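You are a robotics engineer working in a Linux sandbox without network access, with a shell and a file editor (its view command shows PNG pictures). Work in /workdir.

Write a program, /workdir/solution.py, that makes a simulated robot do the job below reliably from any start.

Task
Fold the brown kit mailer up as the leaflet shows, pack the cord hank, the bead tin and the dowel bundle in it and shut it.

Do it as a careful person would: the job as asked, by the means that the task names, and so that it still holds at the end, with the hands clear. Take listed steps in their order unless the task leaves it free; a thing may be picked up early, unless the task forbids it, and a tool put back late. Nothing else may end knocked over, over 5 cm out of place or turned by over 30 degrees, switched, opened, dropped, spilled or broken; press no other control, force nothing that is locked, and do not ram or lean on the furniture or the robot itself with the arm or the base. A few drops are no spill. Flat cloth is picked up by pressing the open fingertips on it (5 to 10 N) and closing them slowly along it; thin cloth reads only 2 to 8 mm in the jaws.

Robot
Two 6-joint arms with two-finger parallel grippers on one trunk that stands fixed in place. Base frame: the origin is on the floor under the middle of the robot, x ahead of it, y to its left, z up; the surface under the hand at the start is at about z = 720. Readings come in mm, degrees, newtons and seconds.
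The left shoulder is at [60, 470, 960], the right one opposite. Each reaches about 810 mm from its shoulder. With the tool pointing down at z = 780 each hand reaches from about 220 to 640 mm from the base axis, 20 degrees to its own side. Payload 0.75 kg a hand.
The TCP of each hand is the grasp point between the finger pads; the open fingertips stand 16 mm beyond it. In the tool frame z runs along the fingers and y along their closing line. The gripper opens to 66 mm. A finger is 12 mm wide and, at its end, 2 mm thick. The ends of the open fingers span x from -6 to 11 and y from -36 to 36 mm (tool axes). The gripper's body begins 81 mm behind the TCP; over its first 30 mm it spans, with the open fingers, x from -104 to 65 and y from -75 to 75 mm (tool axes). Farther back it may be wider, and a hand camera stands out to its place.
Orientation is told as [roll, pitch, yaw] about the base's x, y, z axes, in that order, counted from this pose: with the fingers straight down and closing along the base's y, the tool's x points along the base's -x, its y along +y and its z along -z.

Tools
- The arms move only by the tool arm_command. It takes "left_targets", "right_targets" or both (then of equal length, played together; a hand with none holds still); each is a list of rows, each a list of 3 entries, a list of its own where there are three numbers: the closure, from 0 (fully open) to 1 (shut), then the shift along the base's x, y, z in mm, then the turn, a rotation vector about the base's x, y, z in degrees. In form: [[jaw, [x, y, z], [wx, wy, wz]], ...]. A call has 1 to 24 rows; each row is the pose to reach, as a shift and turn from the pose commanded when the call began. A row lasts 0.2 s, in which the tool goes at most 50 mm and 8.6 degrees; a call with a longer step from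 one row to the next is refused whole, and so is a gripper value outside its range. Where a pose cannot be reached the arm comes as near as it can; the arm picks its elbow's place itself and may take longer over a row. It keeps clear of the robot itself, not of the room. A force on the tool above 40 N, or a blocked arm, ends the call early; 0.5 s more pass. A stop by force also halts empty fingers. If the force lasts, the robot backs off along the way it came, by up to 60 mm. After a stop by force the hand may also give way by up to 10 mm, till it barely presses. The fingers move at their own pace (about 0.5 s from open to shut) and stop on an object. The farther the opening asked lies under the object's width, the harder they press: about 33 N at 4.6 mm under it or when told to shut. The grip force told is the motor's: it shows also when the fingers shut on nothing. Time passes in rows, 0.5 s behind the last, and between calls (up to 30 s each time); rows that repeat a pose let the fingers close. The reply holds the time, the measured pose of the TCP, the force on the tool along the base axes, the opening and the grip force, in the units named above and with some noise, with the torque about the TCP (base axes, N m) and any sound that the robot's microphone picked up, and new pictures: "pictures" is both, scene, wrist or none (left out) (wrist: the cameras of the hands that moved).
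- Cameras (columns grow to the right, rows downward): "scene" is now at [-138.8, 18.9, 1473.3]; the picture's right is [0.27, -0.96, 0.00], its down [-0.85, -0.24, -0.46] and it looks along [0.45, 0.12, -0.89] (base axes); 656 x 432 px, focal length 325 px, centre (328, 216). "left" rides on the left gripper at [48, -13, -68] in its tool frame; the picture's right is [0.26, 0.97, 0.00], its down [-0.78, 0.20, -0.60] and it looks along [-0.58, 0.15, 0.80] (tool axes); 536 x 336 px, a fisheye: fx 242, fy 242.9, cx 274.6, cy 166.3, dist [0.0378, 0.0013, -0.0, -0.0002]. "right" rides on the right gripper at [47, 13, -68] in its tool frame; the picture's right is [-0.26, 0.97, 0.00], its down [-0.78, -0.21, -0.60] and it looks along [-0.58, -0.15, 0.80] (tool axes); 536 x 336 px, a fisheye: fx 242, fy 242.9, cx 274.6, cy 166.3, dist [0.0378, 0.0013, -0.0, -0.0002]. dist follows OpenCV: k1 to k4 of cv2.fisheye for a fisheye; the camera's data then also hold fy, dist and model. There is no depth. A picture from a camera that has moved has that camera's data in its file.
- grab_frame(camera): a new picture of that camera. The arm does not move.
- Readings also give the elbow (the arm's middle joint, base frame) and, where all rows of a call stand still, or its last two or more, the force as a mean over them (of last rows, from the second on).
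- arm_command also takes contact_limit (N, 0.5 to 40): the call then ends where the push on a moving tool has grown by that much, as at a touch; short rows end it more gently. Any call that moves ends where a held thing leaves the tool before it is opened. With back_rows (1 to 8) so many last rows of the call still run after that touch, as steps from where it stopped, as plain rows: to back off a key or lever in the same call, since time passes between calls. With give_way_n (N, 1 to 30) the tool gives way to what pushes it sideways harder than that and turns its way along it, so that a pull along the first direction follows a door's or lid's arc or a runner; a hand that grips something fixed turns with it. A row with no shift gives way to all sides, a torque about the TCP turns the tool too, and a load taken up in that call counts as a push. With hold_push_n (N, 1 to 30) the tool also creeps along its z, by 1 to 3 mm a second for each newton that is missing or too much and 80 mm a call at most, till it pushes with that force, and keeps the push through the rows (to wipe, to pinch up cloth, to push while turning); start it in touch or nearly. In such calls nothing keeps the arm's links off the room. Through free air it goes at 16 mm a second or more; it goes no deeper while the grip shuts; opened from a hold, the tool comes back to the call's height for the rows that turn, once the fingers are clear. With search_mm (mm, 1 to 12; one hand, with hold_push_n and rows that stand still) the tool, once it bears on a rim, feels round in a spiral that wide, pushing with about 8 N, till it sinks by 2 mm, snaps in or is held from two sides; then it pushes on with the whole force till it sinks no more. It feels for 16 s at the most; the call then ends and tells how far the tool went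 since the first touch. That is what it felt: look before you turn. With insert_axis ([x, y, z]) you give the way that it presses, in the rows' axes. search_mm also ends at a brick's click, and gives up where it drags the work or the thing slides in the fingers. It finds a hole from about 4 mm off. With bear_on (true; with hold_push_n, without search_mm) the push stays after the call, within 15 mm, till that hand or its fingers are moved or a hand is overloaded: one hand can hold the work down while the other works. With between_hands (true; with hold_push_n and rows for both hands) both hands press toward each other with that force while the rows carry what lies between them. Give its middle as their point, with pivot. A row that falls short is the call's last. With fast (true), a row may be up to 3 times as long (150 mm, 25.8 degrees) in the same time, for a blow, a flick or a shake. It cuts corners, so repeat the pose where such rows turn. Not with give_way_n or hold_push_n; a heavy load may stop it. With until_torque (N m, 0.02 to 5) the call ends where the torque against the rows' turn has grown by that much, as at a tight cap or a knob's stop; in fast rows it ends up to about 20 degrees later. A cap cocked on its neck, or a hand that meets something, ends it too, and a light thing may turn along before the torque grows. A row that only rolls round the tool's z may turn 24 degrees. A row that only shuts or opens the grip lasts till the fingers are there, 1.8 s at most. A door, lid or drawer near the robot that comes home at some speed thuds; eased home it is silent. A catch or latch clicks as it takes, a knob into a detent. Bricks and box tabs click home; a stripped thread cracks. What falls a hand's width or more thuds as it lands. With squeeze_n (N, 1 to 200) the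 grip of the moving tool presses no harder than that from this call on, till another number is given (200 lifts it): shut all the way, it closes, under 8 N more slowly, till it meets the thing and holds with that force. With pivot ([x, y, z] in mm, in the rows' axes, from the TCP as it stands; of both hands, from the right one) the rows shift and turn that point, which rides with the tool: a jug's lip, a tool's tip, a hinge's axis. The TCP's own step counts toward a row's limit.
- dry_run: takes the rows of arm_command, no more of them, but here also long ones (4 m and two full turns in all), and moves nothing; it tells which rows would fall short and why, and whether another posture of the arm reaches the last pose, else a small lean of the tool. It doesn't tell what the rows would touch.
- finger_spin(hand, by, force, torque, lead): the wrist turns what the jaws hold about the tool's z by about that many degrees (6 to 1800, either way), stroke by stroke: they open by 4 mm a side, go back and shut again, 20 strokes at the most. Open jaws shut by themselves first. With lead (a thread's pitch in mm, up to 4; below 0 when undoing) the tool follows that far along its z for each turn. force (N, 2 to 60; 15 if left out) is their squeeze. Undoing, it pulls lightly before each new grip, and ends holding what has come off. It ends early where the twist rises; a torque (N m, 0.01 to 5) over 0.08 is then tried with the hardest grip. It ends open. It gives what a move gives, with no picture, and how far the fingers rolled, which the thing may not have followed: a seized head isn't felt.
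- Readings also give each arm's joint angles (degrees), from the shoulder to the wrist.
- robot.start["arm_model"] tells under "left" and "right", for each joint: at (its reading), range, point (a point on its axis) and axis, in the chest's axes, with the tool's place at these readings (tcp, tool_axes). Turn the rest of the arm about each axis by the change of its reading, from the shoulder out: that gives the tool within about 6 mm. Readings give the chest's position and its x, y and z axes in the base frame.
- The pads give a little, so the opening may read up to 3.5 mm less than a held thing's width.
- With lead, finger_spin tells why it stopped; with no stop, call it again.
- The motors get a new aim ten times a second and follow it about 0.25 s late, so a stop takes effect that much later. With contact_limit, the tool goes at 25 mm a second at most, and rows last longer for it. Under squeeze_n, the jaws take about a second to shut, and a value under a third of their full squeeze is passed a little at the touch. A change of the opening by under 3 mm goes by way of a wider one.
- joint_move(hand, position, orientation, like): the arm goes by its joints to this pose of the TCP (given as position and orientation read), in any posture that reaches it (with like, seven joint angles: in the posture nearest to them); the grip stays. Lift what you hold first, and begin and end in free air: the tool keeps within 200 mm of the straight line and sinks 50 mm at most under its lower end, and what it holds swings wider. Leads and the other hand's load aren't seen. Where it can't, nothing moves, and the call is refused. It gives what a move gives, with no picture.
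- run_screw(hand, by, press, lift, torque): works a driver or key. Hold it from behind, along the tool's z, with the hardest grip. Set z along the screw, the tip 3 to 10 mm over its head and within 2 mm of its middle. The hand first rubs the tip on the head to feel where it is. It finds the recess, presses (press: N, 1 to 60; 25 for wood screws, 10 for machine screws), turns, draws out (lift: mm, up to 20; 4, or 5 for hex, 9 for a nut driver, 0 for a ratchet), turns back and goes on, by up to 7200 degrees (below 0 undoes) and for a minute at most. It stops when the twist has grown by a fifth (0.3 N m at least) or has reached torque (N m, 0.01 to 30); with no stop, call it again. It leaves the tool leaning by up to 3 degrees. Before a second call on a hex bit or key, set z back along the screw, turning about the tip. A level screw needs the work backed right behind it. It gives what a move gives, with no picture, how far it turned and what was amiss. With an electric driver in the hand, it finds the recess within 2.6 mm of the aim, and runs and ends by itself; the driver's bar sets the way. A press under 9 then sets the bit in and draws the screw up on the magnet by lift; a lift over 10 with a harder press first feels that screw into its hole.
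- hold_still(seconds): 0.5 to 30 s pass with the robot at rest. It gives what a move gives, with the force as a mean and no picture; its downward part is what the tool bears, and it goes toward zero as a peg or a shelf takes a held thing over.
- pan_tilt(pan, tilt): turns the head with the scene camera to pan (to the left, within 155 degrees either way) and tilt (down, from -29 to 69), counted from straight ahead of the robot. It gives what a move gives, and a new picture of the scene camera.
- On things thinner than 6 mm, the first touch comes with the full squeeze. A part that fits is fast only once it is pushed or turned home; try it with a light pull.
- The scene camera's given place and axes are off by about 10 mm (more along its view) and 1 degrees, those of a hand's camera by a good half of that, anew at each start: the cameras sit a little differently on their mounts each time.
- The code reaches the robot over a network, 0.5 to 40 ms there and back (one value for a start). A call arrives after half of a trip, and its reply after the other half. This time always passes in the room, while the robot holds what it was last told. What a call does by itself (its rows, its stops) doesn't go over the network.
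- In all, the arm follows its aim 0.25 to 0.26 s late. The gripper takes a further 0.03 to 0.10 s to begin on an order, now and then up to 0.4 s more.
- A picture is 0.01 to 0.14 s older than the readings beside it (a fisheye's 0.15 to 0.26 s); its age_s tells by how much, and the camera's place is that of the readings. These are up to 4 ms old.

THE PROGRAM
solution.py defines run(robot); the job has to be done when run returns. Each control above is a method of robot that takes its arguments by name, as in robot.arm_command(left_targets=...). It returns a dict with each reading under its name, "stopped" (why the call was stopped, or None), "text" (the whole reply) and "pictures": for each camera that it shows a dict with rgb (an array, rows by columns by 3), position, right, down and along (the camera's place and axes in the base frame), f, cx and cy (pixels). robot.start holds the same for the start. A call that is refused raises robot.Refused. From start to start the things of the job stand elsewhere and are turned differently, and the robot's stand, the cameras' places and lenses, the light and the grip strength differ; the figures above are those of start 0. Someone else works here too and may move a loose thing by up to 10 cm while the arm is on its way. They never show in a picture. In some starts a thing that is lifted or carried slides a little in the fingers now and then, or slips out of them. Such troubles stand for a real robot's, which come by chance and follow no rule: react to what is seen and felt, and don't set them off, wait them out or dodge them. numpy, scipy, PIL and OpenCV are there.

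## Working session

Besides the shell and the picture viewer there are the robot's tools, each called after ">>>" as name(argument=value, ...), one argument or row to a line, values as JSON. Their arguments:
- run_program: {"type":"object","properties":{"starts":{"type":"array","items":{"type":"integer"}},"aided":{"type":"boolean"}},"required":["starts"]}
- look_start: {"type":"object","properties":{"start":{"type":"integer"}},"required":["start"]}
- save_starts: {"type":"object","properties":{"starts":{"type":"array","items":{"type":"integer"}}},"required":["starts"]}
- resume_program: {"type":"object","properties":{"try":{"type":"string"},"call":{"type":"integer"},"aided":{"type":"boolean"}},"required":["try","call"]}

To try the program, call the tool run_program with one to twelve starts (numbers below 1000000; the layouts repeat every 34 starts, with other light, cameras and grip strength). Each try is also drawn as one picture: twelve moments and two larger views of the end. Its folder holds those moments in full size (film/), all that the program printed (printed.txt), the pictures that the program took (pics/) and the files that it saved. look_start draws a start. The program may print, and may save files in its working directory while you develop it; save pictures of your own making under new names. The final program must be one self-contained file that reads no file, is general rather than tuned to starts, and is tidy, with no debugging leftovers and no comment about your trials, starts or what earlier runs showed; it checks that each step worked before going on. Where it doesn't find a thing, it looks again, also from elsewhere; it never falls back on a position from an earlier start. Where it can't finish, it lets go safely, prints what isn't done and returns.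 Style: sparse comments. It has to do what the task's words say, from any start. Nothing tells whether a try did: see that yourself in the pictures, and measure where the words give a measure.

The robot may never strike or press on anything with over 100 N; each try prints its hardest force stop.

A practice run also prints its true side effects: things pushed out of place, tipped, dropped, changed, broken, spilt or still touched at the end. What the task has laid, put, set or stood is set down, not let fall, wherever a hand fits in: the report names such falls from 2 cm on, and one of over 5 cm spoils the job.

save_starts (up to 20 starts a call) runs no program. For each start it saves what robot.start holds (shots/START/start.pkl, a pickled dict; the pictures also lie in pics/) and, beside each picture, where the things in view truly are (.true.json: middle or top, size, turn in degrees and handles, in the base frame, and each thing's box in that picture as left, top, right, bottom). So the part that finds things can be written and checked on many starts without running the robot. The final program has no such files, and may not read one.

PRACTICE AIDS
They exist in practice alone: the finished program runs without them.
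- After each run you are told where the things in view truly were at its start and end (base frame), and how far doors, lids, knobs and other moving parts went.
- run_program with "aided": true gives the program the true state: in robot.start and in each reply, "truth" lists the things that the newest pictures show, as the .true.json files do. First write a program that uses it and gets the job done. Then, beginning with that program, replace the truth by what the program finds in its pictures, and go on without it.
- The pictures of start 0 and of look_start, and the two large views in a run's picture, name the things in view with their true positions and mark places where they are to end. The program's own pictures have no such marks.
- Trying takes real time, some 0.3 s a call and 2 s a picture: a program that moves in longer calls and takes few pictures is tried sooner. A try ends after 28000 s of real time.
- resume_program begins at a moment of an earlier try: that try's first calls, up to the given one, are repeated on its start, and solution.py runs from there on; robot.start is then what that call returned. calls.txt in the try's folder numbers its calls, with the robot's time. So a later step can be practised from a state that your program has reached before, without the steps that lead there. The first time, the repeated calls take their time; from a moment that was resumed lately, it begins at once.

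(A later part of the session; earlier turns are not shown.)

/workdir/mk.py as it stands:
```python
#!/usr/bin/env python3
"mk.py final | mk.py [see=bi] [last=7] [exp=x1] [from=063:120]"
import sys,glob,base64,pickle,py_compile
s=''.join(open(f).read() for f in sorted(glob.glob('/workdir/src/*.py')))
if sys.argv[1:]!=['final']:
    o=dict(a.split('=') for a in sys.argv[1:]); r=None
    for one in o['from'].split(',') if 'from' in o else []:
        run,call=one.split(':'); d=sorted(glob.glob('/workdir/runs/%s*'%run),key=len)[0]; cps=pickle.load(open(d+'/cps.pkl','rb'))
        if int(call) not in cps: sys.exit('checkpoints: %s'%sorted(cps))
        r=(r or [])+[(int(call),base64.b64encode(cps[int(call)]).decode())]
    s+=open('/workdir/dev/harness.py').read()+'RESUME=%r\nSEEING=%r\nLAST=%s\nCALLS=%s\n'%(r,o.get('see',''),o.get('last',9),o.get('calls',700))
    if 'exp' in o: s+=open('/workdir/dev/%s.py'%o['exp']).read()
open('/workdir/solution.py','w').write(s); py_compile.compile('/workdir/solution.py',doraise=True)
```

>>> run_program(
  starts=[3079,3080,3082,3083,3085,3086],
  aided=true,
)

```text
start 3079: the program ran to its end; ended at 66 s after 31 calls; force stops 0; side effects: none; picture: runs/101_start3079/film.png
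truly, at the start (base frame, mm): brown kit mailer middle [298.0, 55.0, 721.0], turned -116.0 degrees; cord hank middle [529.0, 265.0, 730.0], turned -61.0 degrees; brown kit mailer inside top [302.0, 53.0, 723.0], turned -116.0 degrees; bead tin middle [440.0, 331.0, 730.0], turned -54.0 degrees; dowel bundle middle [344.0, -212.0, 728.0], turned 89.0 degrees; yellow cord peg middle [327.0, 367.0, 730.0], turned -90.0 degrees; brown kit mailer left inner wall middle [381.0, 222.0, 721.0], turned to 0.0 degrees (shut 90.0, open 0.0); brown kit mailer left wall top middle [367.0, 194.0, 721.0], turned to 0.0 degrees (shut 90.0, open 0.0); brown kit mailer left front ear middle [276.0, 193.0, 721.0], turned to -0.0 degrees (shut 90.0, open 0.0); brown kit mailer left outer wall middle [353.0, 165.0, 721.0], turned to -0.0 degrees (shut 90.0, open 0.0); brown kit mailer left back ear middle [422.0, 120.0, 721.0], turned to 0.0 degrees (shut 90.0, open 0.0); green cord peg middle [492.0, 418.0, 730.0], turned -90.0 degrees; green swag cord middle [422.0, 460.0, 725.0]; yellow swag cord middle [239.0, 435.0, 724.0]; brown kit mailer right outer wall middle [244.0, -55.0, 721.0], turned to -0.0 degrees (shut 90.0, open 0.0); brown kit mailer right back ear middle [321.0, -83.0, 721.0], turned to 0.0 degrees (shut 90.0, open 0.0)
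truly, at the end (base frame, mm): brown kit mailer middle [298.0, 55.0, 722.0], turned -116.0 degrees; cord hank middle [529.0, 265.0, 730.0], turned -61.0 degrees; brown kit mailer inside top [302.0, 53.0, 723.0], turned -116.0 degrees; bead tin middle [440.0, 331.0, 730.0], turned -54.0 degrees; dowel bundle middle [345.0, -289.0, 728.0], turned -1.0 degrees; brown kit mailer right lid wing middle [400.0, -111.0, 722.0], turned to 0.0 degrees (shut 90.0, open 0.0); brown kit mailer right back ear middle [321.0, -83.0, 722.0], turned to 0.0 degrees (shut 90.0, open 0.0); brown kit mailer right inner wall middle [215.0, -112.0, 722.0], turned to -0.0 degrees (shut 90.0, open 0.0); brown kit mailer right wall top middle [229.0, -84.0, 722.0], turned to 0.4 degrees (shut 90.0, open 0.0); green cord peg middle [492.0, 418.0, 730.0], turned -90.0 degrees; green swag cord middle [422.0, 460.0, 725.0]; brown kit mailer right outer wall middle [244.0, -55.0, 722.0], turned to 0.0 degrees (shut 90.0, open 0.0); yellow cord peg middle [327.0, 367.0, 730.0], turned -90.0 degrees; green cord peg middle [492.0, 502.0, 730.0], turned -90.0 degrees; brown kit mailer lid middle [445.0, -18.0, 722.0], turned to -0.0 degrees (shut 90.0, open 0.0); yellow cord peg middle [327.0, 503.0, 730.0], turned -90.0 degrees
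truly, parts that move: brown kit mailer left inner wall turns from 90 (shut) to 0 (open) degrees: 0 at the start, 0 to 0.5 on the way, 0.4 at the end; brown kit mailer left wall top turns from 90 (shut) to 0 (open) degrees: 0 at the start, -0.4 to 0 on the way, -0.4 at the end; brown kit mailer left front ear turns from 90 (shut) to 0 (open) degrees: -0 at the start, -0 to -0 on the way, -0 at the end; brown kit mailer left outer wall turns from 90 (shut) to 0 (open) degrees: -0 at the start, -0 to -0 on the way, 0 at the end; brown kit mailer left back ear turns from 90 (shut) to 0 (open) degrees: 0 at the start, 0 to 0 on the way, -0 at the end; brown kit mailer right outer wall turns from 90 (shut) to 0 (open) degrees: -0 at the start, -0.1 to -0 on the way, 0 at the end; brown kit mailer right back ear turns from 90 (shut) to 0 (open) degrees: 0 at the start, 0 to 0 on the way, 0 at the end; brown kit mailer right lid wing turns from 90 (shut) to 0 (open) degrees: 0 at the start, 0 to 0 on the way, 0 at the end

start 3080: the program ran to its end; ended at 113 s after 53 calls; force stops 0; side effects: none; picture: runs/101_start3080/film.png
truly, at the start (base frame, mm): brown kit mailer middle [282.0, -105.0, 721.0], turned -101.0 degrees; cord hank middle [315.0, 170.0, 730.0], turned 141.0 degrees; brown kit mailer inside top [286.0, -106.0, 723.0], turned -101.0 degrees; bead tin middle [495.0, 84.0, 730.0], turned 176.0 degrees; dowel bundle middle [436.0, -321.0, 728.0], turned 153.0 degrees; brown kit mailer right back ear middle [339.0, -232.0, 721.0], turned to 0.0 degrees (shut 90.0, open 0.0); brown kit mailer left inner wall middle [319.0, 78.0, 721.0], turned to 0.0 degrees (shut 90.0, open 0.0); brown kit mailer left wall top middle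 [312.0, 47.0, 721.0], turned to 0.0 degrees (shut 90.0, open 0.0); brown kit mailer right lid wing middle [423.0, -239.0, 721.0], turned to 0.0 degrees (shut 90.0, open 0.0); brown kit mailer back wall middle [363.0, -121.0, 721.0], turned to -0.0 degrees (shut 90.0, open 0.0); brown kit mailer left outer wall middle [306.0, 15.0, 721.0], turned to -0.0 degrees (shut 90.0, open 0.0); brown kit mailer right outer wall middle [257.0, -225.0, 721.0], turned to -0.0 degrees (shut 90.0, open 0.0); brown kit mailer lid middle [443.0, -138.0, 721.0], turned to -0.0 degrees (shut 90.0, open 0.0); brown kit mailer right wall top middle [251.0, -257.0, 721.0], turned to 0.0 degrees (shut 90.0, open 0.0); brown kit mailer left back ear middle [384.0, -10.0, 721.0], turned to 0.0 degrees (shut 90.0, open 0.0); brown kit mailer right inner wall middle [245.0, -288.0, 721.0], turned to 0.0 degrees (shut 90.0, open 0.0)
truly, at the end (base frame, mm): brown kit mailer middle [282.0, -105.0, 722.0], turned -101.0 degrees; cord hank middle [317.0, 347.0, 730.0], turned -180.0 degrees; brown kit mailer inside top [286.0, -106.0, 723.0], turned -101.0 degrees; bead tin middle [523.0, 223.0, 730.0], turned 176.0 degrees; dowel bundle middle [492.0, -349.0, 728.0], turned 167.0 degrees; green cord peg middle [492.0, 318.0, 730.0], turned -90.0 degrees; green swag cord middle [422.0, 360.0, 725.0]; green cord peg middle [492.0, 402.0, 730.0], turned -90.0 degrees; brown kit mailer right wall top middle [251.0, -257.0, 722.0], turned to 0.1 degrees (shut 90.0, open 0.0); brown kit mailer right outer wall middle [257.0, -225.0, 722.0], turned to -0.0 degrees (shut 90.0, open 0.0); brown kit mailer right inner wall middle [245.0, -288.0, 722.0], turned to 0.0 degrees (shut 90.0, open 0.0);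 yellow cord peg middle [327.0, 267.0, 730.0], turned -90.0 degrees; brown kit mailer front wall middle [201.0, -88.0, 722.0], turned to -0.0 degrees (shut 90.0, open 0.0); brown kit mailer right back ear middle [339.0, -232.0, 722.0], turned to 0.0 degrees (shut 90.0, open 0.0); brown kit mailer left inner wall middle [319.0, 78.0, 722.0], turned to 0.3 degrees (shut 90.0, open 0.0); brown kit mailer left lid wing middle [464.0, -37.0, 722.0], turned to -0.0 degrees (shut 90.0, open 0.0)
truly, parts that move: brown kit mailer right back ear turns from 90 (shut) to 0 (open) degrees: 0 at the start, 0 to 0 on the way, 0 at the end; brown kit mailer left inner wall turns from 90 (shut) to 0 (open) degrees: 0 at the start, 0 to 0.3 on the way, 0.3 at the end; brown kit mailer left wall top turns from 90 (shut) to 0 (open) degrees: 0 at the start, -0.2 to 0 on the way, -0.2 at the end; brown kit mailer right lid wing turns from 90 (shut) to 0 (open) degrees: 0 at the start, 0 to 0 on the way, 0 at the end; brown kit mailer back wall turns from 90 (shut) to 0 (open) degrees: -0 at the start, -0 to -0 on the way, 0 at the end; brown kit mailer left outer wall turns from 90 (shut) to 0 (open) degrees: -0 at the start, -0 to -0 on the way, 0 at the end; brown kit mailer right outer wall turns from 90 (shut) to 0 (open) degrees: -0 at the start, -0 to -0 on the way, -0 at the end; brown kit mailer lid turns from 90 (shut) to 0 (open) degrees: -0 at the start, -0 to -0 on the way, -0 at the end

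start 3082: the program ran to its end; ended at 74 s after 33 calls; force stops 0; side effects: none; picture: runs/101_start3082/film.png
truly, at the start (base frame, mm): brown kit mailer middle [255.0, 64.0, 721.0], turned -98.0 degrees; cord hank middle [516.0, 271.0, 730.0], turned 108.0 degrees; brown kit mailer inside top [259.0, 63.0, 723.0], turned -98.0 degrees; bead tin middle [438.0, 381.0, 730.0], turned 69.0 degrees; dowel bundle middle [486.0, -170.0, 728.0], turned 23.0 degrees; brown kit mailer right back ear middle [320.0, -60.0, 721.0], turned to 0.0 degrees (shut 90.0, open 0.0); brown kit mailer right lid wing middle [404.0, -61.0, 721.0], turned to 0.0 degrees (shut 90.0, open 0.0); brown kit mailer right outer wall middle [238.0, -57.0, 721.0], turned to -0.0 degrees (shut 90.0, open 0.0); brown kit mailer back wall middle [338.0, 52.0, 721.0], turned to -0.0 degrees (shut 90.0, open 0.0); brown kit mailer right wall top middle [233.0, -89.0, 721.0], turned to 0.0 degrees (shut 90.0, open 0.0); brown kit mailer lid middle [418.0, 41.0, 721.0], turned to -0.0 degrees (shut 90.0, open 0.0); brown kit mailer right inner wall middle [229.0, -121.0, 721.0], turned to 0.0 degrees (shut 90.0, open 0.0); brown kit mailer tuck flap middle [495.0, 30.0, 721.0], turned to -0.0 degrees (shut 90.0, open 0.0); brown kit mailer right front ear middle [158.0, -37.0, 721.0], turned to -0.0 degrees (shut 90.0, open 0.0); yellow cord peg middle [327.0, 467.0, 730.0], turned -90.0 degrees; brown kit mailer front wall middle [173.0, 76.0, 721.0], turned to 0.0 degrees (shut 90.0, open 0.0)
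truly, at the end (base frame, mm): brown kit mailer middle [255.0, 64.0, 722.0], turned -98.0 degrees; cord hank middle [516.0, 271.0, 730.0], turned 108.0 degrees; brown kit mailer inside top [259.0, 63.0, 723.0], turned -98.0 degrees; bead tin middle [438.0, 381.0, 730.0], turned 69.0 degrees; dowel bundle middle [508.0, -278.0, 728.0], turned 45.0 degrees; brown kit mailer right lid wing middle [404.0, -61.0, 722.0], turned to 0.0 degrees (shut 90.0, open 0.0); brown kit mailer left lid wing middle [433.0, 143.0, 722.0], turned to -0.0 degrees (shut 90.0, open 0.0); brown kit mailer right back ear middle [320.0, -60.0, 722.0], turned to 0.0 degrees (shut 90.0, open 0.0); brown kit mailer left back ear middle [352.0, 165.0, 722.0], turned to -0.0 degrees (shut 90.0, open 0.0); brown kit mailer tuck flap middle [495.0, 30.0, 722.0], turned to -0.0 degrees (shut 90.0, open 0.0); brown kit mailer left inner wall middle [281.0, 249.0, 722.0], turned to 0.4 degrees (shut 90.0, open 0.0); brown kit mailer left wall top middle [277.0, 217.0, 722.0], turned to -0.3 degrees (shut 90.0, open 0.0); brown kit mailer right inner wall middle [229.0, -121.0, 722.0], turned to -0.0 degrees (shut 90.0, open 0.0); brown kit mailer left outer wall middle [272.0, 185.0, 722.0], turned to 0.0 degrees (shut 90.0, open 0.0); brown kit mailer lid middle [418.0, 41.0, 722.0], turned to -0.0 degrees (shut 90.0, open 0.0); mailer leaflet middle [708.0, 76.0, 838.0], turned -90.0 degrees
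truly, parts that move: brown kit mailer right back ear turns from 90 (shut) to 0 (open) degrees: 0 at the start, 0 to 0 on the way, 0 at the end; brown kit mailer right lid wing turns from 90 (shut) to 0 (open) degrees: 0 at the start, 0 to 0 on the way, 0 at the end; brown kit mailer right outer wall turns from 90 (shut) to 0 (open) degrees: -0 at the start, -0.1 to -0 on the way, 0 at the end; brown kit mailer back wall turns from 90 (shut) to 0 (open) degrees: -0 at the start, -0 to -0 on the way, 0 at the end; brown kit mailer right wall top turns from 90 (shut) to 0 (open) degrees: 0 at the start, 0 to 0.4 on the way, 0.4 at the end; brown kit mailer lid turns from 90 (shut) to 0 (open) degrees: -0 at the start, -0 to -0 on the way, -0 at the end; brown kit mailer right inner wall turns from 90 (shut) to 0 (open) degrees: 0 at the start, 0 to 0 on the way, -0 at the end; brown kit mailer tuck flap turns from 90 (shut) to 0 (open) degrees: -0 at the start, -0 to -0 on the way, -0 at the end

start 3083: the program ran to its end; ended at 85 s after 41 calls; force stops 0; side effects: none; picture: runs/101_start3083/film.png
truly, at the start (base frame, mm): brown kit mailer middle [282.0, 138.0, 721.0], turned -102.0 degrees; cord hank middle [528.0, 389.0, 730.0], turned 69.0 degrees; brown kit mailer inside top [286.0, 138.0, 723.0], turned -102.0 degrees; bead tin middle [433.0, 296.0, 730.0], turned -180.0 degrees; dowel bundle middle [438.0, -190.0, 728.0], turned 140.0 degrees; brown kit mailer left inner wall middle [320.0, 321.0, 721.0], turned to 0.0 degrees (shut 90.0, open 0.0); brown kit mailer left wall top middle [313.0, 290.0, 721.0], turned to 0.0 degrees (shut 90.0, open 0.0); brown kit mailer left outer wall middle [307.0, 258.0, 721.0],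 turned to -0.0 degrees (shut 90.0, open 0.0); yellow cord peg middle [327.0, 467.0, 730.0], turned -90.0 degrees; brown kit mailer left back ear middle [385.0, 233.0, 721.0], turned to 0.0 degrees (shut 90.0, open 0.0); brown kit mailer left front ear middle [225.0, 266.0, 721.0], turned to -0.0 degrees (shut 90.0, open 0.0); brown kit mailer left lid wing middle [464.0, 206.0, 721.0], turned to 0.0 degrees (shut 90.0, open 0.0); brown kit mailer right outer wall middle [256.0, 19.0, 721.0], turned to -0.0 degrees (shut 90.0, open 0.0); brown kit mailer right wall top middle [250.0, -13.0, 721.0], turned to 0.0 degrees (shut 90.0, open 0.0); brown kit mailer right back ear middle [338.0, 11.0, 721.0], turned to 0.0 degrees (shut 90.0, open 0.0); brown kit mailer right inner wall middle [243.0, -44.0, 721.0], turned to 0.0 degrees (shut 90.0, open 0.0)
truly, at the end (base frame, mm): brown kit mailer middle [282.0, 139.0, 722.0], turned -102.0 degrees; cord hank middle [528.0, 389.0, 730.0], turned 69.0 degrees; brown kit mailer inside top [286.0, 138.0, 723.0], turned -102.0 degrees; bead tin middle [444.0, 366.0, 730.0], turned 174.0 degrees; dowel bundle middle [433.0, -295.0, 728.0], turned 179.0 degrees; brown kit mailer left front ear middle [225.0, 266.0, 722.0], turned to -0.0 degrees (shut 90.0, open 0.0); brown kit mailer right front ear middle [178.0, 44.0, 722.0], turned to 0.0 degrees (shut 90.0, open 0.0); brown kit mailer right wall top middle [250.0, -13.0, 722.0], turned to 0.4 degrees (shut 90.0, open 0.0); brown kit mailer right outer wall middle [256.0, 19.0, 722.0], turned to 0.0 degrees (shut 90.0, open 0.0); brown kit mailer left wall top middle [313.0, 290.0, 722.0], turned to -0.5 degrees (shut 90.0, open 0.0); brown kit mailer right inner wall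 middle [243.0, -44.0, 722.0], turned to -0.0 degrees (shut 90.0, open 0.0); brown kit mailer left outer wall middle [307.0, 258.0, 722.0], turned to 0.0 degrees (shut 90.0, open 0.0); brown kit mailer left inner wall middle [320.0, 321.0, 722.0], turned to 0.6 degrees (shut 90.0, open 0.0); brown kit mailer front wall middle [201.0, 156.0, 722.0], turned to -0.0 degrees (shut 90.0, open 0.0); brown kit mailer right back ear middle [338.0, 11.0, 722.0], turned to 0.0 degrees (shut 90.0, open 0.0); brown kit mailer left back ear middle [385.0, 233.0, 722.0], turned to -0.0 degrees (shut 90.0, open 0.0)
truly, parts that move: brown kit mailer left inner wall turns from 90 (shut) to 0 (open) degrees: 0 at the start, 0 to 0.6 on the way, 0.6 at the end; brown kit mailer left wall top turns from 90 (shut) to 0 (open) degrees: 0 at the start, -0.5 to 0 on the way, -0.5 at the end; brown kit mailer left outer wall turns from 90 (shut) to 0 (open) degrees: -0 at the start, -0 to -0 on the way, 0 at the end; brown kit mailer left back ear turns from 90 (shut) to 0 (open) degrees: 0 at the start, 0 to 0 on the way, -0 at the end; brown kit mailer left front ear turns from 90 (shut) to 0 (open) degrees: -0 at the start, -0 to -0 on the way, -0 at the end; brown kit mailer left lid wing turns from 90 (shut) to 0 (open) degrees: 0 at the start, 0 to 0 on the way, -0 at the end; brown kit mailer right outer wall turns from 90 (shut) to 0 (open) degrees: -0 at the start, -0.1 to -0 on the way, 0 at the end; brown kit mailer right wall top turns from 90 (shut) to 0 (open) degrees: 0 at the start, 0 to 0.4 on the way, 0.4 at the end

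start 3085: the program ran to its end; ended at 83 s after 43 calls; force stops 0; side effects: none; picture: runs/101_start3085/film.png
truly, at the start (base frame, mm): brown kit mailer middle [284.0, -128.0, 721.0], turned -68.0 degrees; cord hank middle [343.0, 106.0, 730.0], turned 11.0 degrees; brown kit mailer inside top [288.0, -126.0, 723.0], turned -68.0 degrees; bead tin middle [357.0, 203.0, 730.0], turned 9.0 degrees; dowel bundle middle [443.0, -347.0, 728.0], turned -121.0 degrees; brown kit mailer right back ear middle [403.0, -202.0, 721.0], turned to 0.0 degrees (shut 90.0, open 0.0); brown kit mailer right inner wall middle [355.0, -301.0, 721.0], turned to 0.0 degrees (shut 90.0, open 0.0); brown kit mailer right lid wing middle [476.0, -161.0, 721.0], turned to 0.0 degrees (shut 90.0, open 0.0); brown kit mailer right wall top middle [343.0, -271.0, 721.0], turned to 0.0 degrees (shut 90.0, open 0.0); brown kit mailer right outer wall middle [331.0, -241.0, 721.0], turned to -0.0 degrees (shut 90.0, open 0.0); brown kit mailer back wall middle [361.0, -97.0, 721.0], turned to -0.0 degrees (shut 90.0, open 0.0); brown kit mailer lid middle [437.0, -66.0, 721.0], turned to -0.0 degrees (shut 90.0, open 0.0); brown kit mailer right front ear middle [252.0, -264.0, 721.0], turned to -0.0 degrees (shut 90.0, open 0.0); brown kit mailer left back ear middle [317.0, 8.0, 721.0], turned to 0.0 degrees (shut 90.0, open 0.0); brown kit mailer left inner wall middle [214.0, 45.0, 721.0], turned to 0.0 degrees (shut 90.0, open 0.0); brown kit mailer left wall top middle [226.0, 15.0, 721.0], turned to 0.0 degrees (shut 90.0, open 0.0)
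truly, at the end (base frame, mm): brown kit mailer middle [285.0, -128.0, 722.0], turned -68.0 degrees; cord hank middle [399.0, 290.0, 730.0], turned 1.0 degrees; brown kit mailer inside top [288.0, -127.0, 723.0], turned -68.0 degrees; bead tin middle [362.0, 360.0, 730.0], turned 9.0 degrees; dowel bundle middle [443.0, -347.0, 728.0], turned -121.0 degrees; yellow cord peg middle [327.0, 317.0, 730.0], turned -90.0 degrees; green swag cord middle [422.0, 410.0, 725.0]; yellow cord peg middle [327.0, 453.0, 730.0], turned -90.0 degrees; green cord peg middle [492.0, 368.0, 730.0], turned -90.0 degrees; yellow swag cord middle [239.0, 385.0, 724.0]; green cord peg middle [492.0, 452.0, 730.0], turned -90.0 degrees; brown kit mailer right inner wall middle [355.0, -301.0, 722.0], turned to 0.4 degrees (shut 90.0, open 0.0); brown kit mailer right wall top middle [343.0, -272.0, 722.0], turned to -0.4 degrees (shut 90.0, open 0.0); brown kit mailer right outer wall middle [331.0, -242.0, 722.0], turned to -0.1 degrees (shut 90.0, open 0.0); brown kit mailer right back ear middle [403.0, -203.0, 722.0], turned to -0.0 degrees (shut 90.0, open 0.0); brown kit mailer right front ear middle [252.0, -264.0, 722.0], turned to 0.0 degrees (shut 90.0, open 0.0)
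truly, parts that move: brown kit mailer right back ear turns from 90 (shut) to 0 (open) degrees: 0 at the start, 0 to 0 on the way, -0 at the end; brown kit mailer right inner wall turns from 90 (shut) to 0 (open) degrees: 0 at the start, 0 to 0.5 on the way, 0.4 at the end; brown kit mailer right lid wing turns from 90 (shut) to 0 (open) degrees: 0 at the start, 0 to 0 on the way, -0 at the end; brown kit mailer right wall top turns from 90 (shut) to 0 (open) degrees: 0 at the start, -0.4 to 0 on the way, -0.4 at the end; brown kit mailer right outer wall turns from 90 (shut) to 0 (open) degrees: -0 at the start, -0.1 to -0 on the way, -0.1 at the end; brown kit mailer back wall turns from 90 (shut) to 0 (open) degrees: -0 at the start, -0 to -0 on the way, -0 at the end; brown kit mailer lid turns from 90 (shut) to 0 (open) degrees: -0 at the start, -0 to -0 on the way, 0 at the end; brown kit mailer right front ear turns from 90 (shut) to 0 (open) degrees: -0 at the start, -0 to -0 on the way, 0 at the end

start 3086: the program ran to its end; ended at 65 s after 32 calls; force stops 0; side effects: none; picture: runs/101_start3086/film.png
truly, at the start (base frame, mm): brown kit mailer middle [314.0, 117.0, 721.0], turned -109.0 degrees; cord hank middle [503.0, 351.0, 730.0], turned -163.0 degrees; brown kit mailer inside top [318.0, 115.0, 723.0], turned -109.0 degrees; bead tin middle [530.0, 276.0, 730.0], turned 162.0 degrees; dowel bundle middle [463.0, -222.0, 728.0], turned 103.0 degrees; brown kit mailer right inner wall middle [253.0, -60.0, 721.0], turned to 0.0 degrees (shut 90.0, open 0.0); brown kit mailer right wall top middle [263.0, -30.0, 721.0], turned to 0.0 degrees (shut 90.0, open 0.0); brown kit mailer right outer wall middle [274.0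, 1.0, 721.0], turned to -0.0 degrees (shut 90.0, open 0.0); brown kit mailer right back ear middle [354.0, -18.0, 721.0], turned to 0.0 degrees (shut 90.0, open 0.0); brown kit mailer right front ear middle [200.0, 36.0, 721.0], turned to -0.0 degrees (shut 90.0, open 0.0); brown kit mailer right lid wing middle [436.0, -35.0, 721.0], turned to 0.0 degrees (shut 90.0, open 0.0); brown kit mailer back wall middle [393.0, 89.0, 721.0], turned to -0.0 degrees (shut 90.0, open 0.0); brown kit mailer left inner wall middle [375.0, 293.0, 721.0], turned to 0.0 degrees (shut 90.0, open 0.0); brown kit mailer left wall top middle [365.0, 263.0, 721.0], turned to 0.0 degrees (shut 90.0, open 0.0); brown kit mailer front wall middle [236.0, 144.0, 721.0], turned to 0.0 degrees (shut 90.0, open 0.0); brown kit mailer left outer wall middle [354.0, 232.0, 721.0], turned to -0.0 degrees (shut 90.0, open 0.0)
truly, at the end (base frame, mm): brown kit mailer middle [314.0, 117.0, 722.0], turned -109.0 degrees; cord hank middle [503.0, 351.0, 730.0], turned -163.0 degrees; brown kit mailer inside top [318.0, 115.0, 723.0], turned -109.0 degrees; bead tin middle [530.0, 276.0, 730.0], turned 162.0 degrees; dowel bundle middle [525.0, -289.0, 728.0], turned 44.0 degrees; yellow cord peg middle [377.0, 467.0, 730.0], turned -90.0 degrees; brown kit mailer left inner wall middle [376.0, 293.0, 722.0], turned to 0.2 degrees (shut 90.0, open 0.0); brown kit mailer right lid wing middle [436.0, -35.0, 722.0], turned to 0.0 degrees (shut 90.0, open 0.0); brown kit mailer left wall top middle [365.0, 263.0, 722.0], turned to -0.2 degrees (shut 90.0, open 0.0); brown kit mailer left outer wall middle [355.0, 232.0, 722.0], turned to 0.0 degrees (shut 90.0, open 0.0); green cord peg middle [542.0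, 518.0, 730.0], turned -90.0 degrees; brown kit mailer left back ear middle [429.0, 197.0, 721.0], turned to -0.0 degrees (shut 90.0, open 0.0); green swag cord middle [472.0, 560.0, 725.0]; brown kit mailer left front ear middle [275.0, 251.0, 722.0], turned to -0.0 degrees (shut 90.0, open 0.0); brown kit mailer tuck flap middle [543.0, 37.0, 722.0], turned to -0.0 degrees (shut 90.0, open 0.0); brown kit mailer right back ear middle [354.0, -18.0, 722.0], turned to 0.0 degrees (shut 90.0, open 0.0)
truly, parts that move: brown kit mailer right inner wall turns from 90 (shut) to 0 (open) degrees: 0 at the start, 0 to 0 on the way, -0 at the end; brown kit mailer right wall top turns from 90 (shut) to 0 (open) degrees: 0 at the start, 0 to 0.5 on the way, 0.5 at the end; brown kit mailer right outer wall turns from 90 (shut) to 0 (open) degrees: -0 at the start, -0.1 to -0 on the way, -0 at the end; brown kit mailer right back ear turns from 90 (shut) to 0 (open) degrees: 0 at the start, 0 to 0 on the way, 0 at the end; brown kit mailer right front ear turns from 90 (shut) to 0 (open) degrees: -0 at the start, -0 to -0 on the way, 0 at the end; brown kit mailer right lid wing turns from 90 (shut) to 0 (open) degrees: 0 at the start, 0 to 0 on the way, 0 at the end; brown kit mailer back wall turns from 90 (shut) to 0 (open) degrees: -0 at the start, -0 to -0 on the way, 0 at the end; brown kit mailer left inner wall turns from 90 (shut) to 0 (open) degrees: 0 at the start, 0 to 0.2 on the way, 0.2 at the end
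```

```bash
cd /workdir; for d in runs/101_*; do echo $d; cut -c1-200 $d/out.txt; done
```

```text
runs/101_start3079
casts 3
== find the mailer and the things  call 0 clock 0 real 0
calibrated [306.7  56.7 -26.1] shift [ 8.7  1.7 -0.1] {'scene': [0.92, 1.0, 0.89], 'left': [1.17, 1.0, 0.93], 'right': [0.85, 1.0, 1.14]}
 20 search 6 bead 0.98 [-3.  0. 54.] cord 0.94 [ -3.  -1. 181.] dowe 0.88 [-3. -2.  0.]
== clear the table  call 20 clock 48 real 47
 21 locate dowel bundle [ 348. -210.   89.] [ 352.7 -210.3   88.9]  0
== END call 31 clock 66 real 59
runs/101_start3080
casts 2
== find the mailer and the things  call 0 clock 0 real 0
calibrated [ 292.9 -103.2  -11. ] shift [10.9  1.8 -0. ] {'scene': [1.18, 1.0, 1.07], 'left': [0.9, 1.0, 0.85], 'right': [1.21, 1.0, 0.86]}
 20 search 6 bead 0.93 [  -6.   -1. -176.] cord 0.85 [-6. -2.  2.] dowe 0.83 [-0.  1.  0.]
== clear the table  call 20 clock 47 real 43
 21 locate dowel bundle [ 442. -318.  153.] [ 446.9 -319.2  153. ]  0
PRINT move the dowel bundle out of the way: the dowel bundle is not in the fingers
 29 seen [ 292. -104.  -11.]  s0.78 
 29 locate dowel bundle [ 508. -346.  169.] [ 502.9 -347.2  167. ]  0
 31 locate cord hank [320. 174. 142.] [325.9 171.8 141. ]  0
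 43 locate bead tin [501.  90.   0.] [505.9  85.8 176. ]  0
== END call 53 clock 113 real 86
runs/101_start3082
casts 1
== find the mailer and the things  call 0 clock 0 real 0
calibrated [267.4  62.8  -8.5] shift [12.4 -1.2 -0.5] {'scene': [0.87, 1.0, 1.06], 'left': [1.08, 1.0, 1.14], 'right': [0.92, 1.0, 0.89]}
 22 search 9 bead 0.94 [  2.   2. -69.] cord 0.81 [-0.  3. -0.] dowe 0.69 [-1. -7. -0.]
== clear the table  call 22 clock 50 real 51
 23 locate dowel bundle [ 497. -176.   23.] [ 498.4 -171.2   22.5]  0
== END call 33 clock 74 real 64
runs/101_start3083
casts 2
== find the mailer and the things  call 0 clock 0 real 0
calibrated [285.2 143.3 -11.2] shift [3.2 4.3 0.8] {'scene': [1.14, 1.0, 1.15], 'left': [0.94, 1.0, 0.88], 'right': [1.21, 1.0, 0.89]}
 20 search 6 bead 0.97 [ -2.   3. 179.] cord 0.91 [-5.  4. -3.] dowe 0.84 [ 1. -0. -0.]
== clear the table  call 20 clock 47 real 46
 21 locate dowel bundle [ 444. -183.  140.] [ 441.2 -185.7  140.8]  0
 32 locate bead tin [432. 304.   0.] [ 436.2  300.3 -179.2]  0
PRINT move the bead tin out of the way: the bead tin is not in the fingers
 41 seen [283. 144. -11.]  s0.79 
 41 locate bead tin [443. 375.   0.] [447.2 370.3 174.8]  0
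== END call 41 clock 85 real 77
runs/101_start3085
casts 1
== find the mailer and the things  call 0 clock 0 real 0
calibrated [ 283.  -128.2   21.6] shift [-2.  -0.2 -0.4] {'scene': [0.84, 1.0, 1.09], 'left': [1.24, 1.0, 1.06], 'right': [0.9, 1.0, 0.89]}
 20 search 6 bead 0.97 [ 1.  1. -9.] cord 0.92 [1. 2. 4.] dowe 0.90 [ -2.   1. 180.]
== clear the table  call 20 clock 48 real 48
 21 locate cord hank [344. 107.  11.] [341.  105.8  10.6]  0
 33 locate bead tin [356. 203.   0.] [355.  202.8   8.6]  0
== END call 43 clock 83 real 70
runs/101_start3086
casts 1
== find the mailer and the things  call 0 clock 0 real 0
calibrated [317.4 116.8 -19.2] shift [ 3.4 -0.2 -0.2] {'scene': [0.81, 1.0, 1.19], 'left': [1.12, 1.0, 1.19], 'right': [0.86, 1.0, 0.96]}
 20 search 6 bead 0.96 [  -0.    2. -162.] cord 0.90 [  1.   1. 182.] dowe 0.86 [-3.  0. -0.]
== clear the table  call 20 clock 47 real 43
 21 locate dowel bundle [ 464. -220.  103.] [ 466.4 -222.2  102.8]  0
== END call 32 clock 66 real 54
```

```bash
cd /workdir; cat dev/lg.py; python3 dev/lg.py 101_start3080 21 29 '.' | cut -c1-230; python3 dev/lg.py 101_start3083 32 41 '.' | cut -c1-230; grep -H "fingers" runs/09[24]_*/printed.txt runs/100*/out.txt | cut -c1-160
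```

```text
#!/usr/bin/env python3
"lg.py run from to [angles regex]: call by call"
import sys,glob,pickle,re,numpy as np
np.set_printoptions(precision=1,suppress=True,linewidth=200)
src=open('/workdir/dev/harness.py').read(); exec(src[src.index('def panel_name'):src.index('def print')])
d=sorted(glob.glob('/workdir/runs/%s*'%sys.argv[1]),key=len)[0]; a,b=int(sys.argv[2]),int(sys.argv[3]); pat=sys.argv[4] if len(sys.argv)>4 else '.'
for e in pickle.load(open(d+'/log.pkl','rb')):
    if not a<=e['n']<=b: continue
    s='%d %s'%(e['n'],'<'.join(w if i==0 or 1 else w for i,w in enumerate([w for w in e['where'] if not w.startswith(('reach','views','lift'))][:1])))
    for h,(p,aim,f,gap,moved) in e['tips'].items():
        if moved or e['k']=='hold_still': s+=' %s(%.0f %.0f %.1f)e(%.0f %.0f %.0f)f(%.0f %.0f %.0f)g%.0f'%(h[0].upper(),*p,*(p-aim),*f,gap)
    t=e['truth'].get('brown kit mailer')
    if t: s+=' box %d %d %d %d/%d'%(*t['centre'],t['yaw']+90,t['tilt'])
    for n,t in sorted(e['truth'].items()):
        k=short(panel_name(n)) if 'now' in t else ''.join(w[0] for w in n.split())
        if 'now' in t and re.fullmatch(pat,k) and abs(t['now'])>.6: s+=' %s=%.0f'%(k,t['now'])
        elif 'now' not in t and pat!='.' and re.fullmatch(pat,k): s+=' %s=%s'%(k,(*map(int,t['centre']),int(t['yaw']),int(t['tilt'])))
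    print(s,*[x for x in e['ex'] if x])
21 travel:1032 R(213 -189 107.0)e(1 -1 2)f(1 -0 4)g66 box 282 -105 722 -11/0
22 travel:1032 R(187 -183 77.0)e(-0 -1 2)f(2 2 4)g49 box 282 -105 722 -11/0
23 take:1766 R(188 -183 38.0)e(0 -1 1)f(3 2 3)g49 box 282 -105 722 -11/0
24 take:1767 R(187 -183 5.0)e(-1 -1 0)f(-3 -2 4)g49 box 282 -105 722 -11/0
25 take:1768 R(187 -183 2.7)e(-1 0 -2)f(-1 -1 2)g0 box 282 -105 722 -11/0
26 withdraw:1089 L(45 500 313.2)e(2 -0 2)f(1 0 -4)g66 box 282 -105 722 -11/0
27 withdraw:1089 R(190 -180 71.3)e(3 3 -1)f(-1 -1 -6)g0 box 282 -105 722 -11/0
28 travel:1032 L(-75 143 176.7)e(0 -0 -0)f(0 0 4)g66 R(-74 -141 176.4)e(1 2 -1)f(5 5 1)g66 box 282 -105 722 -11/0
29 look_down:1097 box 282 -105 722 -11/0
32 travel:1032 L(95 180 104.1)e(-0 -1 -1)f(0 -1 5)g66 box 282 139 722 -12/0
33 travel:1032 L(112 187 75.8)e(-0 1 1)f(-8 1 2)g66 box 282 139 722 -12/0
34 take:1766 L(113 187 37.0)e(0 0 -0)f(2 -1 4)g66 box 282 139 722 -12/0
35 take:1767 L(114 186 6.4)e(1 -0 1)f(0 -1 4)g66 box 282 139 722 -12/0
36 take:1768 L(114 187 4.5)e(1 1 -1)f(1 -0 3)g24 box 282 139 722 -12/0
37 withdraw:1089 L(114 188 73.9)e(0 1 -1)f(0 0 -6)g46 box 282 139 722 -12/0
38 withdraw:1089 R(241 -391 119.9)e(3 2 0)f(-0 0 -6)g54 box 282 139 722 -12/0
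39 travel:1032 L(-76 143 175.5)e(-1 0 -2)f(7 -1 -2)g66 R(106 -227 140.8)e(181 -84 -36)f(5 7 -3)g66 box 282 139 722 -12/0
40 travel:1032 L(-77 143 175.2)e(-2 0 -2)f(7 -1 -2)g66 R(-73 -144 175.8)e(2 -1 -1)f(1 11 -3)g66 box 282 139 722 -12/0
41 look_down:1097 box 282 139 722 -12/0
runs/092_start1023/printed.txt:pack the cord hank: the cord hank is not in the fingers
runs/092_start1026/printed.txt:pack the cord hank: the cord hank is not in the fingers
runs/092_start1029/printed.txt:move the dowel bundle out of the way: the dowel bundle is not in the fingers
runs/092_start1038/printed.txt:pack the cord hank: the cord hank is not in the fingers
runs/092_start1044/printed.txt:move the cord hank out of the way: the cord hank is not in the fingers
runs/092_start1052/printed.txt:move the bead tin out of the way: the bead tin is not in the fingers
runs/100_start3079/out.txt:PRINT pack the bead tin: the bead tin is not in the fingers
runs/100_start3080/out.txt:PRINT pack the cord hank: the cord hank is not in the fingers
runs/100_start3080/out.txt:PRINT pack the dowel bundle: the dowel bundle is not in the fingers
runs/100_start3080/out.txt:PRINT pack the dowel bundle: the dowel bundle is not in the fingers
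runs/100_start3080/out.txt:PRINT pack the dowel bundle: the dowel bundle is not in the fingers
runs/100_start3080/out.txt:PRINT pack the dowel bundle: the dowel bundle is not in the fingers
runs/100_start3080/out.txt:PRINT pack the dowel bundle: the dowel bundle is not in the fingers
runs/100_start3085/out.txt:PRINT move the cord hank out of the way: the cord hank is not in the fingers
```

```bash
cd /workdir; ./mk.py final; python3 -m pyflakes solution.py 2>/dev/null | head; wc -l solution.py; cp solution.py tmp/final_102.py; rm -rf src_102; cp -r src src_102
```

```text
2025 solution.py
```

>>> run_program(
  starts=[3090,4099,4100,4102,4103,4105,4106,4109,4110,4111,4113,4080],
)

```text
start 3090: the program ran to its end; ended at 1179 s after 468 calls; force stops 0; side effects: none; picture: runs/102_start3090/film.png
truly, at the start (base frame, mm): brown kit mailer middle [300.0, 156.0, 721.0], turned -123.0 degrees; cord hank middle [501.0, 425.0, 730.0], turned 30.0 degrees; brown kit mailer inside top [303.0, 154.0, 723.0], turned -123.0 degrees; bead tin middle [509.0, 316.0, 730.0], turned -41.0 degrees; dowel bundle middle [479.0, -193.0, 728.0], turned 166.0 degrees; yellow cord peg middle [327.0, 467.0, 730.0], turned -90.0 degrees; green cord peg middle [492.0, 518.0, 730.0], turned -90.0 degrees; brown kit mailer left inner wall middle [402.0, 313.0, 721.0], turned to 0.0 degrees (shut 90.0, open 0.0); green swag cord middle [422.0, 560.0, 725.0]; brown kit mailer left wall top middle [384.0, 286.0, 721.0], turned to 0.0 degrees (shut 90.0, open 0.0); brown kit mailer left front ear middle [294.0, 296.0, 721.0], turned to -0.0 degrees (shut 90.0, open 0.0); yellow cord peg middle [327.0, 603.0, 730.0], turned -90.0 degrees; brown kit mailer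 left outer wall middle [367.0, 259.0, 721.0], turned to -0.0 degrees (shut 90.0, open 0.0); yellow swag cord middle [239.0, 535.0, 724.0]; green cord peg middle [492.0, 602.0, 730.0], turned -90.0 degrees; brown kit mailer right lid wing middle [382.0, -20.0, 721.0], turned to 0.0 degrees (shut 90.0, open 0.0)
truly, at the end (base frame, mm): brown kit mailer left wall top middle [415.0, 92.0, 779.0], turned to 91.4 degrees (shut 90.0, open 0.0); brown kit mailer right wall top middle [420.0, -88.0, 780.0], turned to 90.1 degrees (shut 90.0, open 0.0); brown kit mailer left lid wing middle [416.0, 83.0, 756.0], turned to 91.3 degrees (shut 90.0, open 0.0); brown kit mailer left outer wall middle [415.0, 95.0, 751.0], turned to 89.5 degrees (shut 90.0, open 0.0); brown kit mailer left inner wall middle [415.0, 88.0, 751.0], turned to 87.9 degrees (shut 90.0, open 0.0); brown kit mailer right lid wing middle [420.0, -79.0, 756.0], turned to 92.4 degrees (shut 90.0, open 0.0); brown kit mailer right outer wall middle [420.0, -92.0, 751.0], turned to 89.5 degrees (shut 90.0, open 0.0); brown kit mailer right inner wall middle [420.0, -85.0, 751.0], turned to 89.2 degrees (shut 90.0, open 0.0); brown kit mailer lid middle [418.0, 2.0, 777.0], turned to 91.1 degrees (shut 90.0, open 0.0); brown kit mailer front wall middle [363.0, 0.0, 750.0], turned to 89.1 degrees (shut 90.0, open 0.0); brown kit mailer back wall middle [471.0, 3.0, 751.0], turned to 91.3 degrees (shut 90.0, open 0.0); yellow cord peg middle [327.0, 467.0, 730.0], turned -90.0 degrees; mailer leaflet middle [709.0, 70.0, 838.0], turned -90.0 degrees; green cord peg middle [492.0, 518.0, 730.0], turned -90.0 degrees; yellow swag cord middle [239.0, 535.0, 724.0]
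truly, parts that move: brown kit mailer left inner wall turns from 90 (shut) to 0 (open) degrees: 0 at the start, 0 to 109.4 on the way, 87.9 at the end; brown kit mailer left wall top turns from 90 (shut) to 0 (open) degrees: 0 at the start, -0.8 to 93.7 on the way, 91.4 at the end; brown kit mailer left front ear turns from 90 (shut) to 0 (open) degrees: -0 at the start, -9.7 to 152.8 on the way, 89.5 at the end; brown kit mailer left outer wall turns from 90 (shut) to 0 (open) degrees: -0 at the start, -0.6 to 90.7 on the way, 89.5 at the end; brown kit mailer right lid wing turns from 90 (shut) to 0 (open) degrees: 0 at the start, -15.7 to 155.9 on the way, 92.4 at the end; brown kit mailer left back ear turns from 90 (shut) to 0 (open) degrees: 0 at the start, -18.1 to 145.8 on the way, 89.5 at the end; brown kit mailer front wall turns from 90 (shut) to 0 (open) degrees: 0 at the start, 0 to 141.1 on the way, 89.1 at the end; brown kit mailer back wall turns from 90 (shut) to 0 (open) degrees: -0 at the start, -0 to 97.4 on the way, 91.3 at the end
The mailer is folded, packed and shut.

start 4099: the program ran to its end; ended at 1229 s after 507 calls; force stops 0; side effects: none; picture: runs/102_start4099/film.png
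truly, at the start (base frame, mm): brown kit mailer middle [298.0, 55.0, 721.0], turned -116.0 degrees; cord hank middle [529.0, 265.0, 730.0], turned -61.0 degrees; brown kit mailer inside top [302.0, 53.0, 723.0], turned -116.0 degrees; bead tin middle [440.0, 331.0, 730.0], turned -54.0 degrees; dowel bundle middle [344.0, -212.0, 728.0], turned 89.0 degrees; brown kit mailer right back ear middle [321.0, -83.0, 721.0], turned to 0.0 degrees (shut 90.0, open 0.0); brown kit mailer right lid wing middle [400.0, -111.0, 721.0], turned to 0.0 degrees (shut 90.0, open 0.0); brown kit mailer right outer wall middle [244.0, -55.0, 721.0], turned to -0.0 degrees (shut 90.0, open 0.0); brown kit mailer back wall middle [373.0, 18.0, 721.0], turned to -0.0 degrees (shut 90.0, open 0.0); brown kit mailer right wall top middle [229.0, -84.0, 721.0], turned to 0.0 degrees (shut 90.0, open 0.0); brown kit mailer lid middle [445.0, -18.0, 721.0], turned to -0.0 degrees (shut 90.0, open 0.0); brown kit mailer right inner wall middle [215.0, -112.0, 721.0], turned to 0.0 degrees (shut 90.0, open 0.0); brown kit mailer left inner wall middle [381.0, 222.0, 721.0], turned to 0.0 degrees (shut 90.0, open 0.0); brown kit mailer tuck flap middle [515.0, -53.0, 721.0], turned to -0.0 degrees (shut 90.0, open 0.0); brown kit mailer right front ear middle [174.0, -10.0, 721.0], turned to -0.0 degrees (shut 90.0, open 0.0); yellow cord peg middle [327.0, 367.0, 730.0], turned -90.0 degrees
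truly, at the end (base frame, mm): brown kit mailer left wall top middle [405.0, 100.0, 780.0], turned to 88.8 degrees (shut 90.0, open 0.0); brown kit mailer right wall top middle [416.0, -80.0, 779.0], turned to 91.2 degrees (shut 90.0, open 0.0); brown kit mailer left lid wing middle [406.0, 92.0, 756.0], turned to 89.9 degrees (shut 90.0, open 0.0); brown kit mailer left outer wall middle [405.0, 104.0, 751.0], turned to 89.5 degrees (shut 90.0, open 0.0); brown kit mailer left inner wall middle [405.0, 96.0, 751.0], turned to 90.5 degrees (shut 90.0, open 0.0); brown kit mailer right lid wing middle [416.0, -70.0, 756.0], turned to 93.9 degrees (shut 90.0, open 0.0); brown kit mailer right outer wall middle [417.0, -83.0, 751.0], turned to 89.5 degrees (shut 90.0, open 0.0); brown kit mailer right inner wall middle [416.0, -76.0, 751.0], turned to 88.1 degrees (shut 90.0, open 0.0); brown kit mailer lid middle [411.0, 10.0, 777.0], turned to 91.2 degrees (shut 90.0, open 0.0); brown kit mailer front wall middle [356.0, 7.0, 750.0], turned to 89.1 degrees (shut 90.0, open 0.0); brown kit mailer back wall middle [464.0, 14.0, 751.0], turned to 91.3 degrees (shut 90.0, open 0.0); yellow cord peg middle [327.0, 367.0, 730.0], turned -90.0 degrees; yellow swag cord middle [239.0, 435.0, 724.0]; green cord peg middle [492.0, 418.0, 730.0], turned -90.0 degrees; green swag cord middle [422.0, 460.0, 725.0]; yellow cord peg middle [327.0, 503.0, 730.0], turned -90.0 degrees
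truly, parts that move: brown kit mailer right back ear turns from 90 (shut) to 0 (open) degrees: 0 at the start, -19.8 to 146.6 on the way, 89.5 at the end; brown kit mailer right lid wing turns from 90 (shut) to 0 (open) degrees: 0 at the start, -12.7 to 158.2 on the way, 93.9 at the end; brown kit mailer right outer wall turns from 90 (shut) to 0 (open) degrees: -0 at the start, -0.8 to 90.5 on the way, 89.5 at the end; brown kit mailer back wall turns from 90 (shut) to 0 (open) degrees: -0 at the start, -0.1 to 92.5 on the way, 91.3 at the end; brown kit mailer right wall top turns from 90 (shut) to 0 (open) degrees: 0 at the start, -0.8 to 98.4 on the way, 91.2 at the end; brown kit mailer lid turns from 90 (shut) to 0 (open) degrees: -0 at the start, -4.9 to 91.2 on the way, 91.2 at the end; brown kit mailer right inner wall turns from 90 (shut) to 0 (open) degrees: 0 at the start, 0 to 109.4 on the way, 88.1 at the end; brown kit mailer left inner wall turns from 90 (shut) to 0 (open) degrees: 0 at the start, -0.1 to 109.5 on the way, 90.5 at the end
pack the cord hank: the cord hank is not in the fingers
The mailer is folded, packed and shut.

start 4100: the program ran to its end; ended at 1287 s after 532 calls; force stops 2, the hardest at 40 N; side effects: none; picture: runs/102_start4100/film.png
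truly, at the start (base frame, mm): brown kit mailer middle [282.0, -105.0, 721.0], turned -101.0 degrees; cord hank middle [315.0, 170.0, 730.0], turned 141.0 degrees; brown kit mailer inside top [286.0, -106.0, 723.0], turned -101.0 degrees; bead tin middle [495.0, 84.0, 730.0], turned 176.0 degrees; dowel bundle middle [436.0, -321.0, 728.0], turned 153.0 degrees; brown kit mailer left inner wall middle [319.0, 78.0, 721.0], turned to 0.0 degrees (shut 90.0, open 0.0); brown kit mailer left wall top middle [312.0, 47.0, 721.0], turned to 0.0 degrees (shut 90.0, open 0.0); brown kit mailer left back ear middle [384.0, -10.0, 721.0], turned to 0.0 degrees (shut 90.0, open 0.0); brown kit mailer left outer wall middle [306.0, 15.0, 721.0], turned to -0.0 degrees (shut 90.0, open 0.0); yellow cord peg middle [327.0, 267.0, 730.0], turned -90.0 degrees; brown kit mailer left lid wing middle [464.0, -37.0, 721.0], turned to 0.0 degrees (shut 90.0, open 0.0); brown kit mailer right lid wing middle [423.0, -239.0, 721.0], turned to 0.0 degrees (shut 90.0, open 0.0); brown kit mailer left front ear middle [224.0, 23.0, 721.0], turned to -0.0 degrees (shut 90.0, open 0.0); green cord peg middle [492.0, 318.0, 730.0], turned -90.0 degrees; brown kit mailer right back ear middle [339.0, -232.0, 721.0], turned to 0.0 degrees (shut 90.0, open 0.0); brown kit mailer lid middle [443.0, -138.0, 721.0], turned to -0.0 degrees (shut 90.0, open 0.0)
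truly, at the end (base frame, mm): brown kit mailer left wall top middle [393.0, 75.0, 780.0], turned to 89.7 degrees (shut 90.0, open 0.0); brown kit mailer right wall top middle [406.0, -105.0, 780.0], turned to 87.4 degrees (shut 90.0, open 0.0); brown kit mailer left lid wing middle [394.0, 66.0, 756.0], turned to 93.0 degrees (shut 90.0, open 0.0); brown kit mailer left outer wall middle [392.0, 78.0, 751.0], turned to 89.5 degrees (shut 90.0, open 0.0); brown kit mailer left inner wall middle [393.0, 71.0, 751.0], turned to 89.6 degrees (shut 90.0, open 0.0); brown kit mailer right lid wing middle [406.0, -97.0, 756.0], turned to 89.5 degrees (shut 90.0, open 0.0); brown kit mailer right outer wall middle [406.0, -108.0, 751.0], turned to 89.5 degrees (shut 90.0, open 0.0); brown kit mailer right inner wall middle [405.0, -101.0, 751.0], turned to 91.9 degrees (shut 90.0, open 0.0); brown kit mailer lid middle [399.0, -15.0, 777.0], turned to 91.2 degrees (shut 90.0, open 0.0); brown kit mailer front wall middle [345.0, -19.0, 750.0], turned to 89.1 degrees (shut 90.0, open 0.0); yellow cord peg middle [327.0, 267.0, 730.0], turned -90.0 degrees; brown kit mailer back wall middle [452.0, -11.0, 751.0], turned to 91.3 degrees (shut 90.0, open 0.0); yellow swag cord middle [239.0, 335.0, 724.0]; green cord peg middle [492.0, 318.0, 730.0], turned -90.0 degrees; green swag cord middle [422.0, 360.0, 725.0]; yellow cord peg middle [327.0, 403.0, 730.0], turned -90.0 degrees
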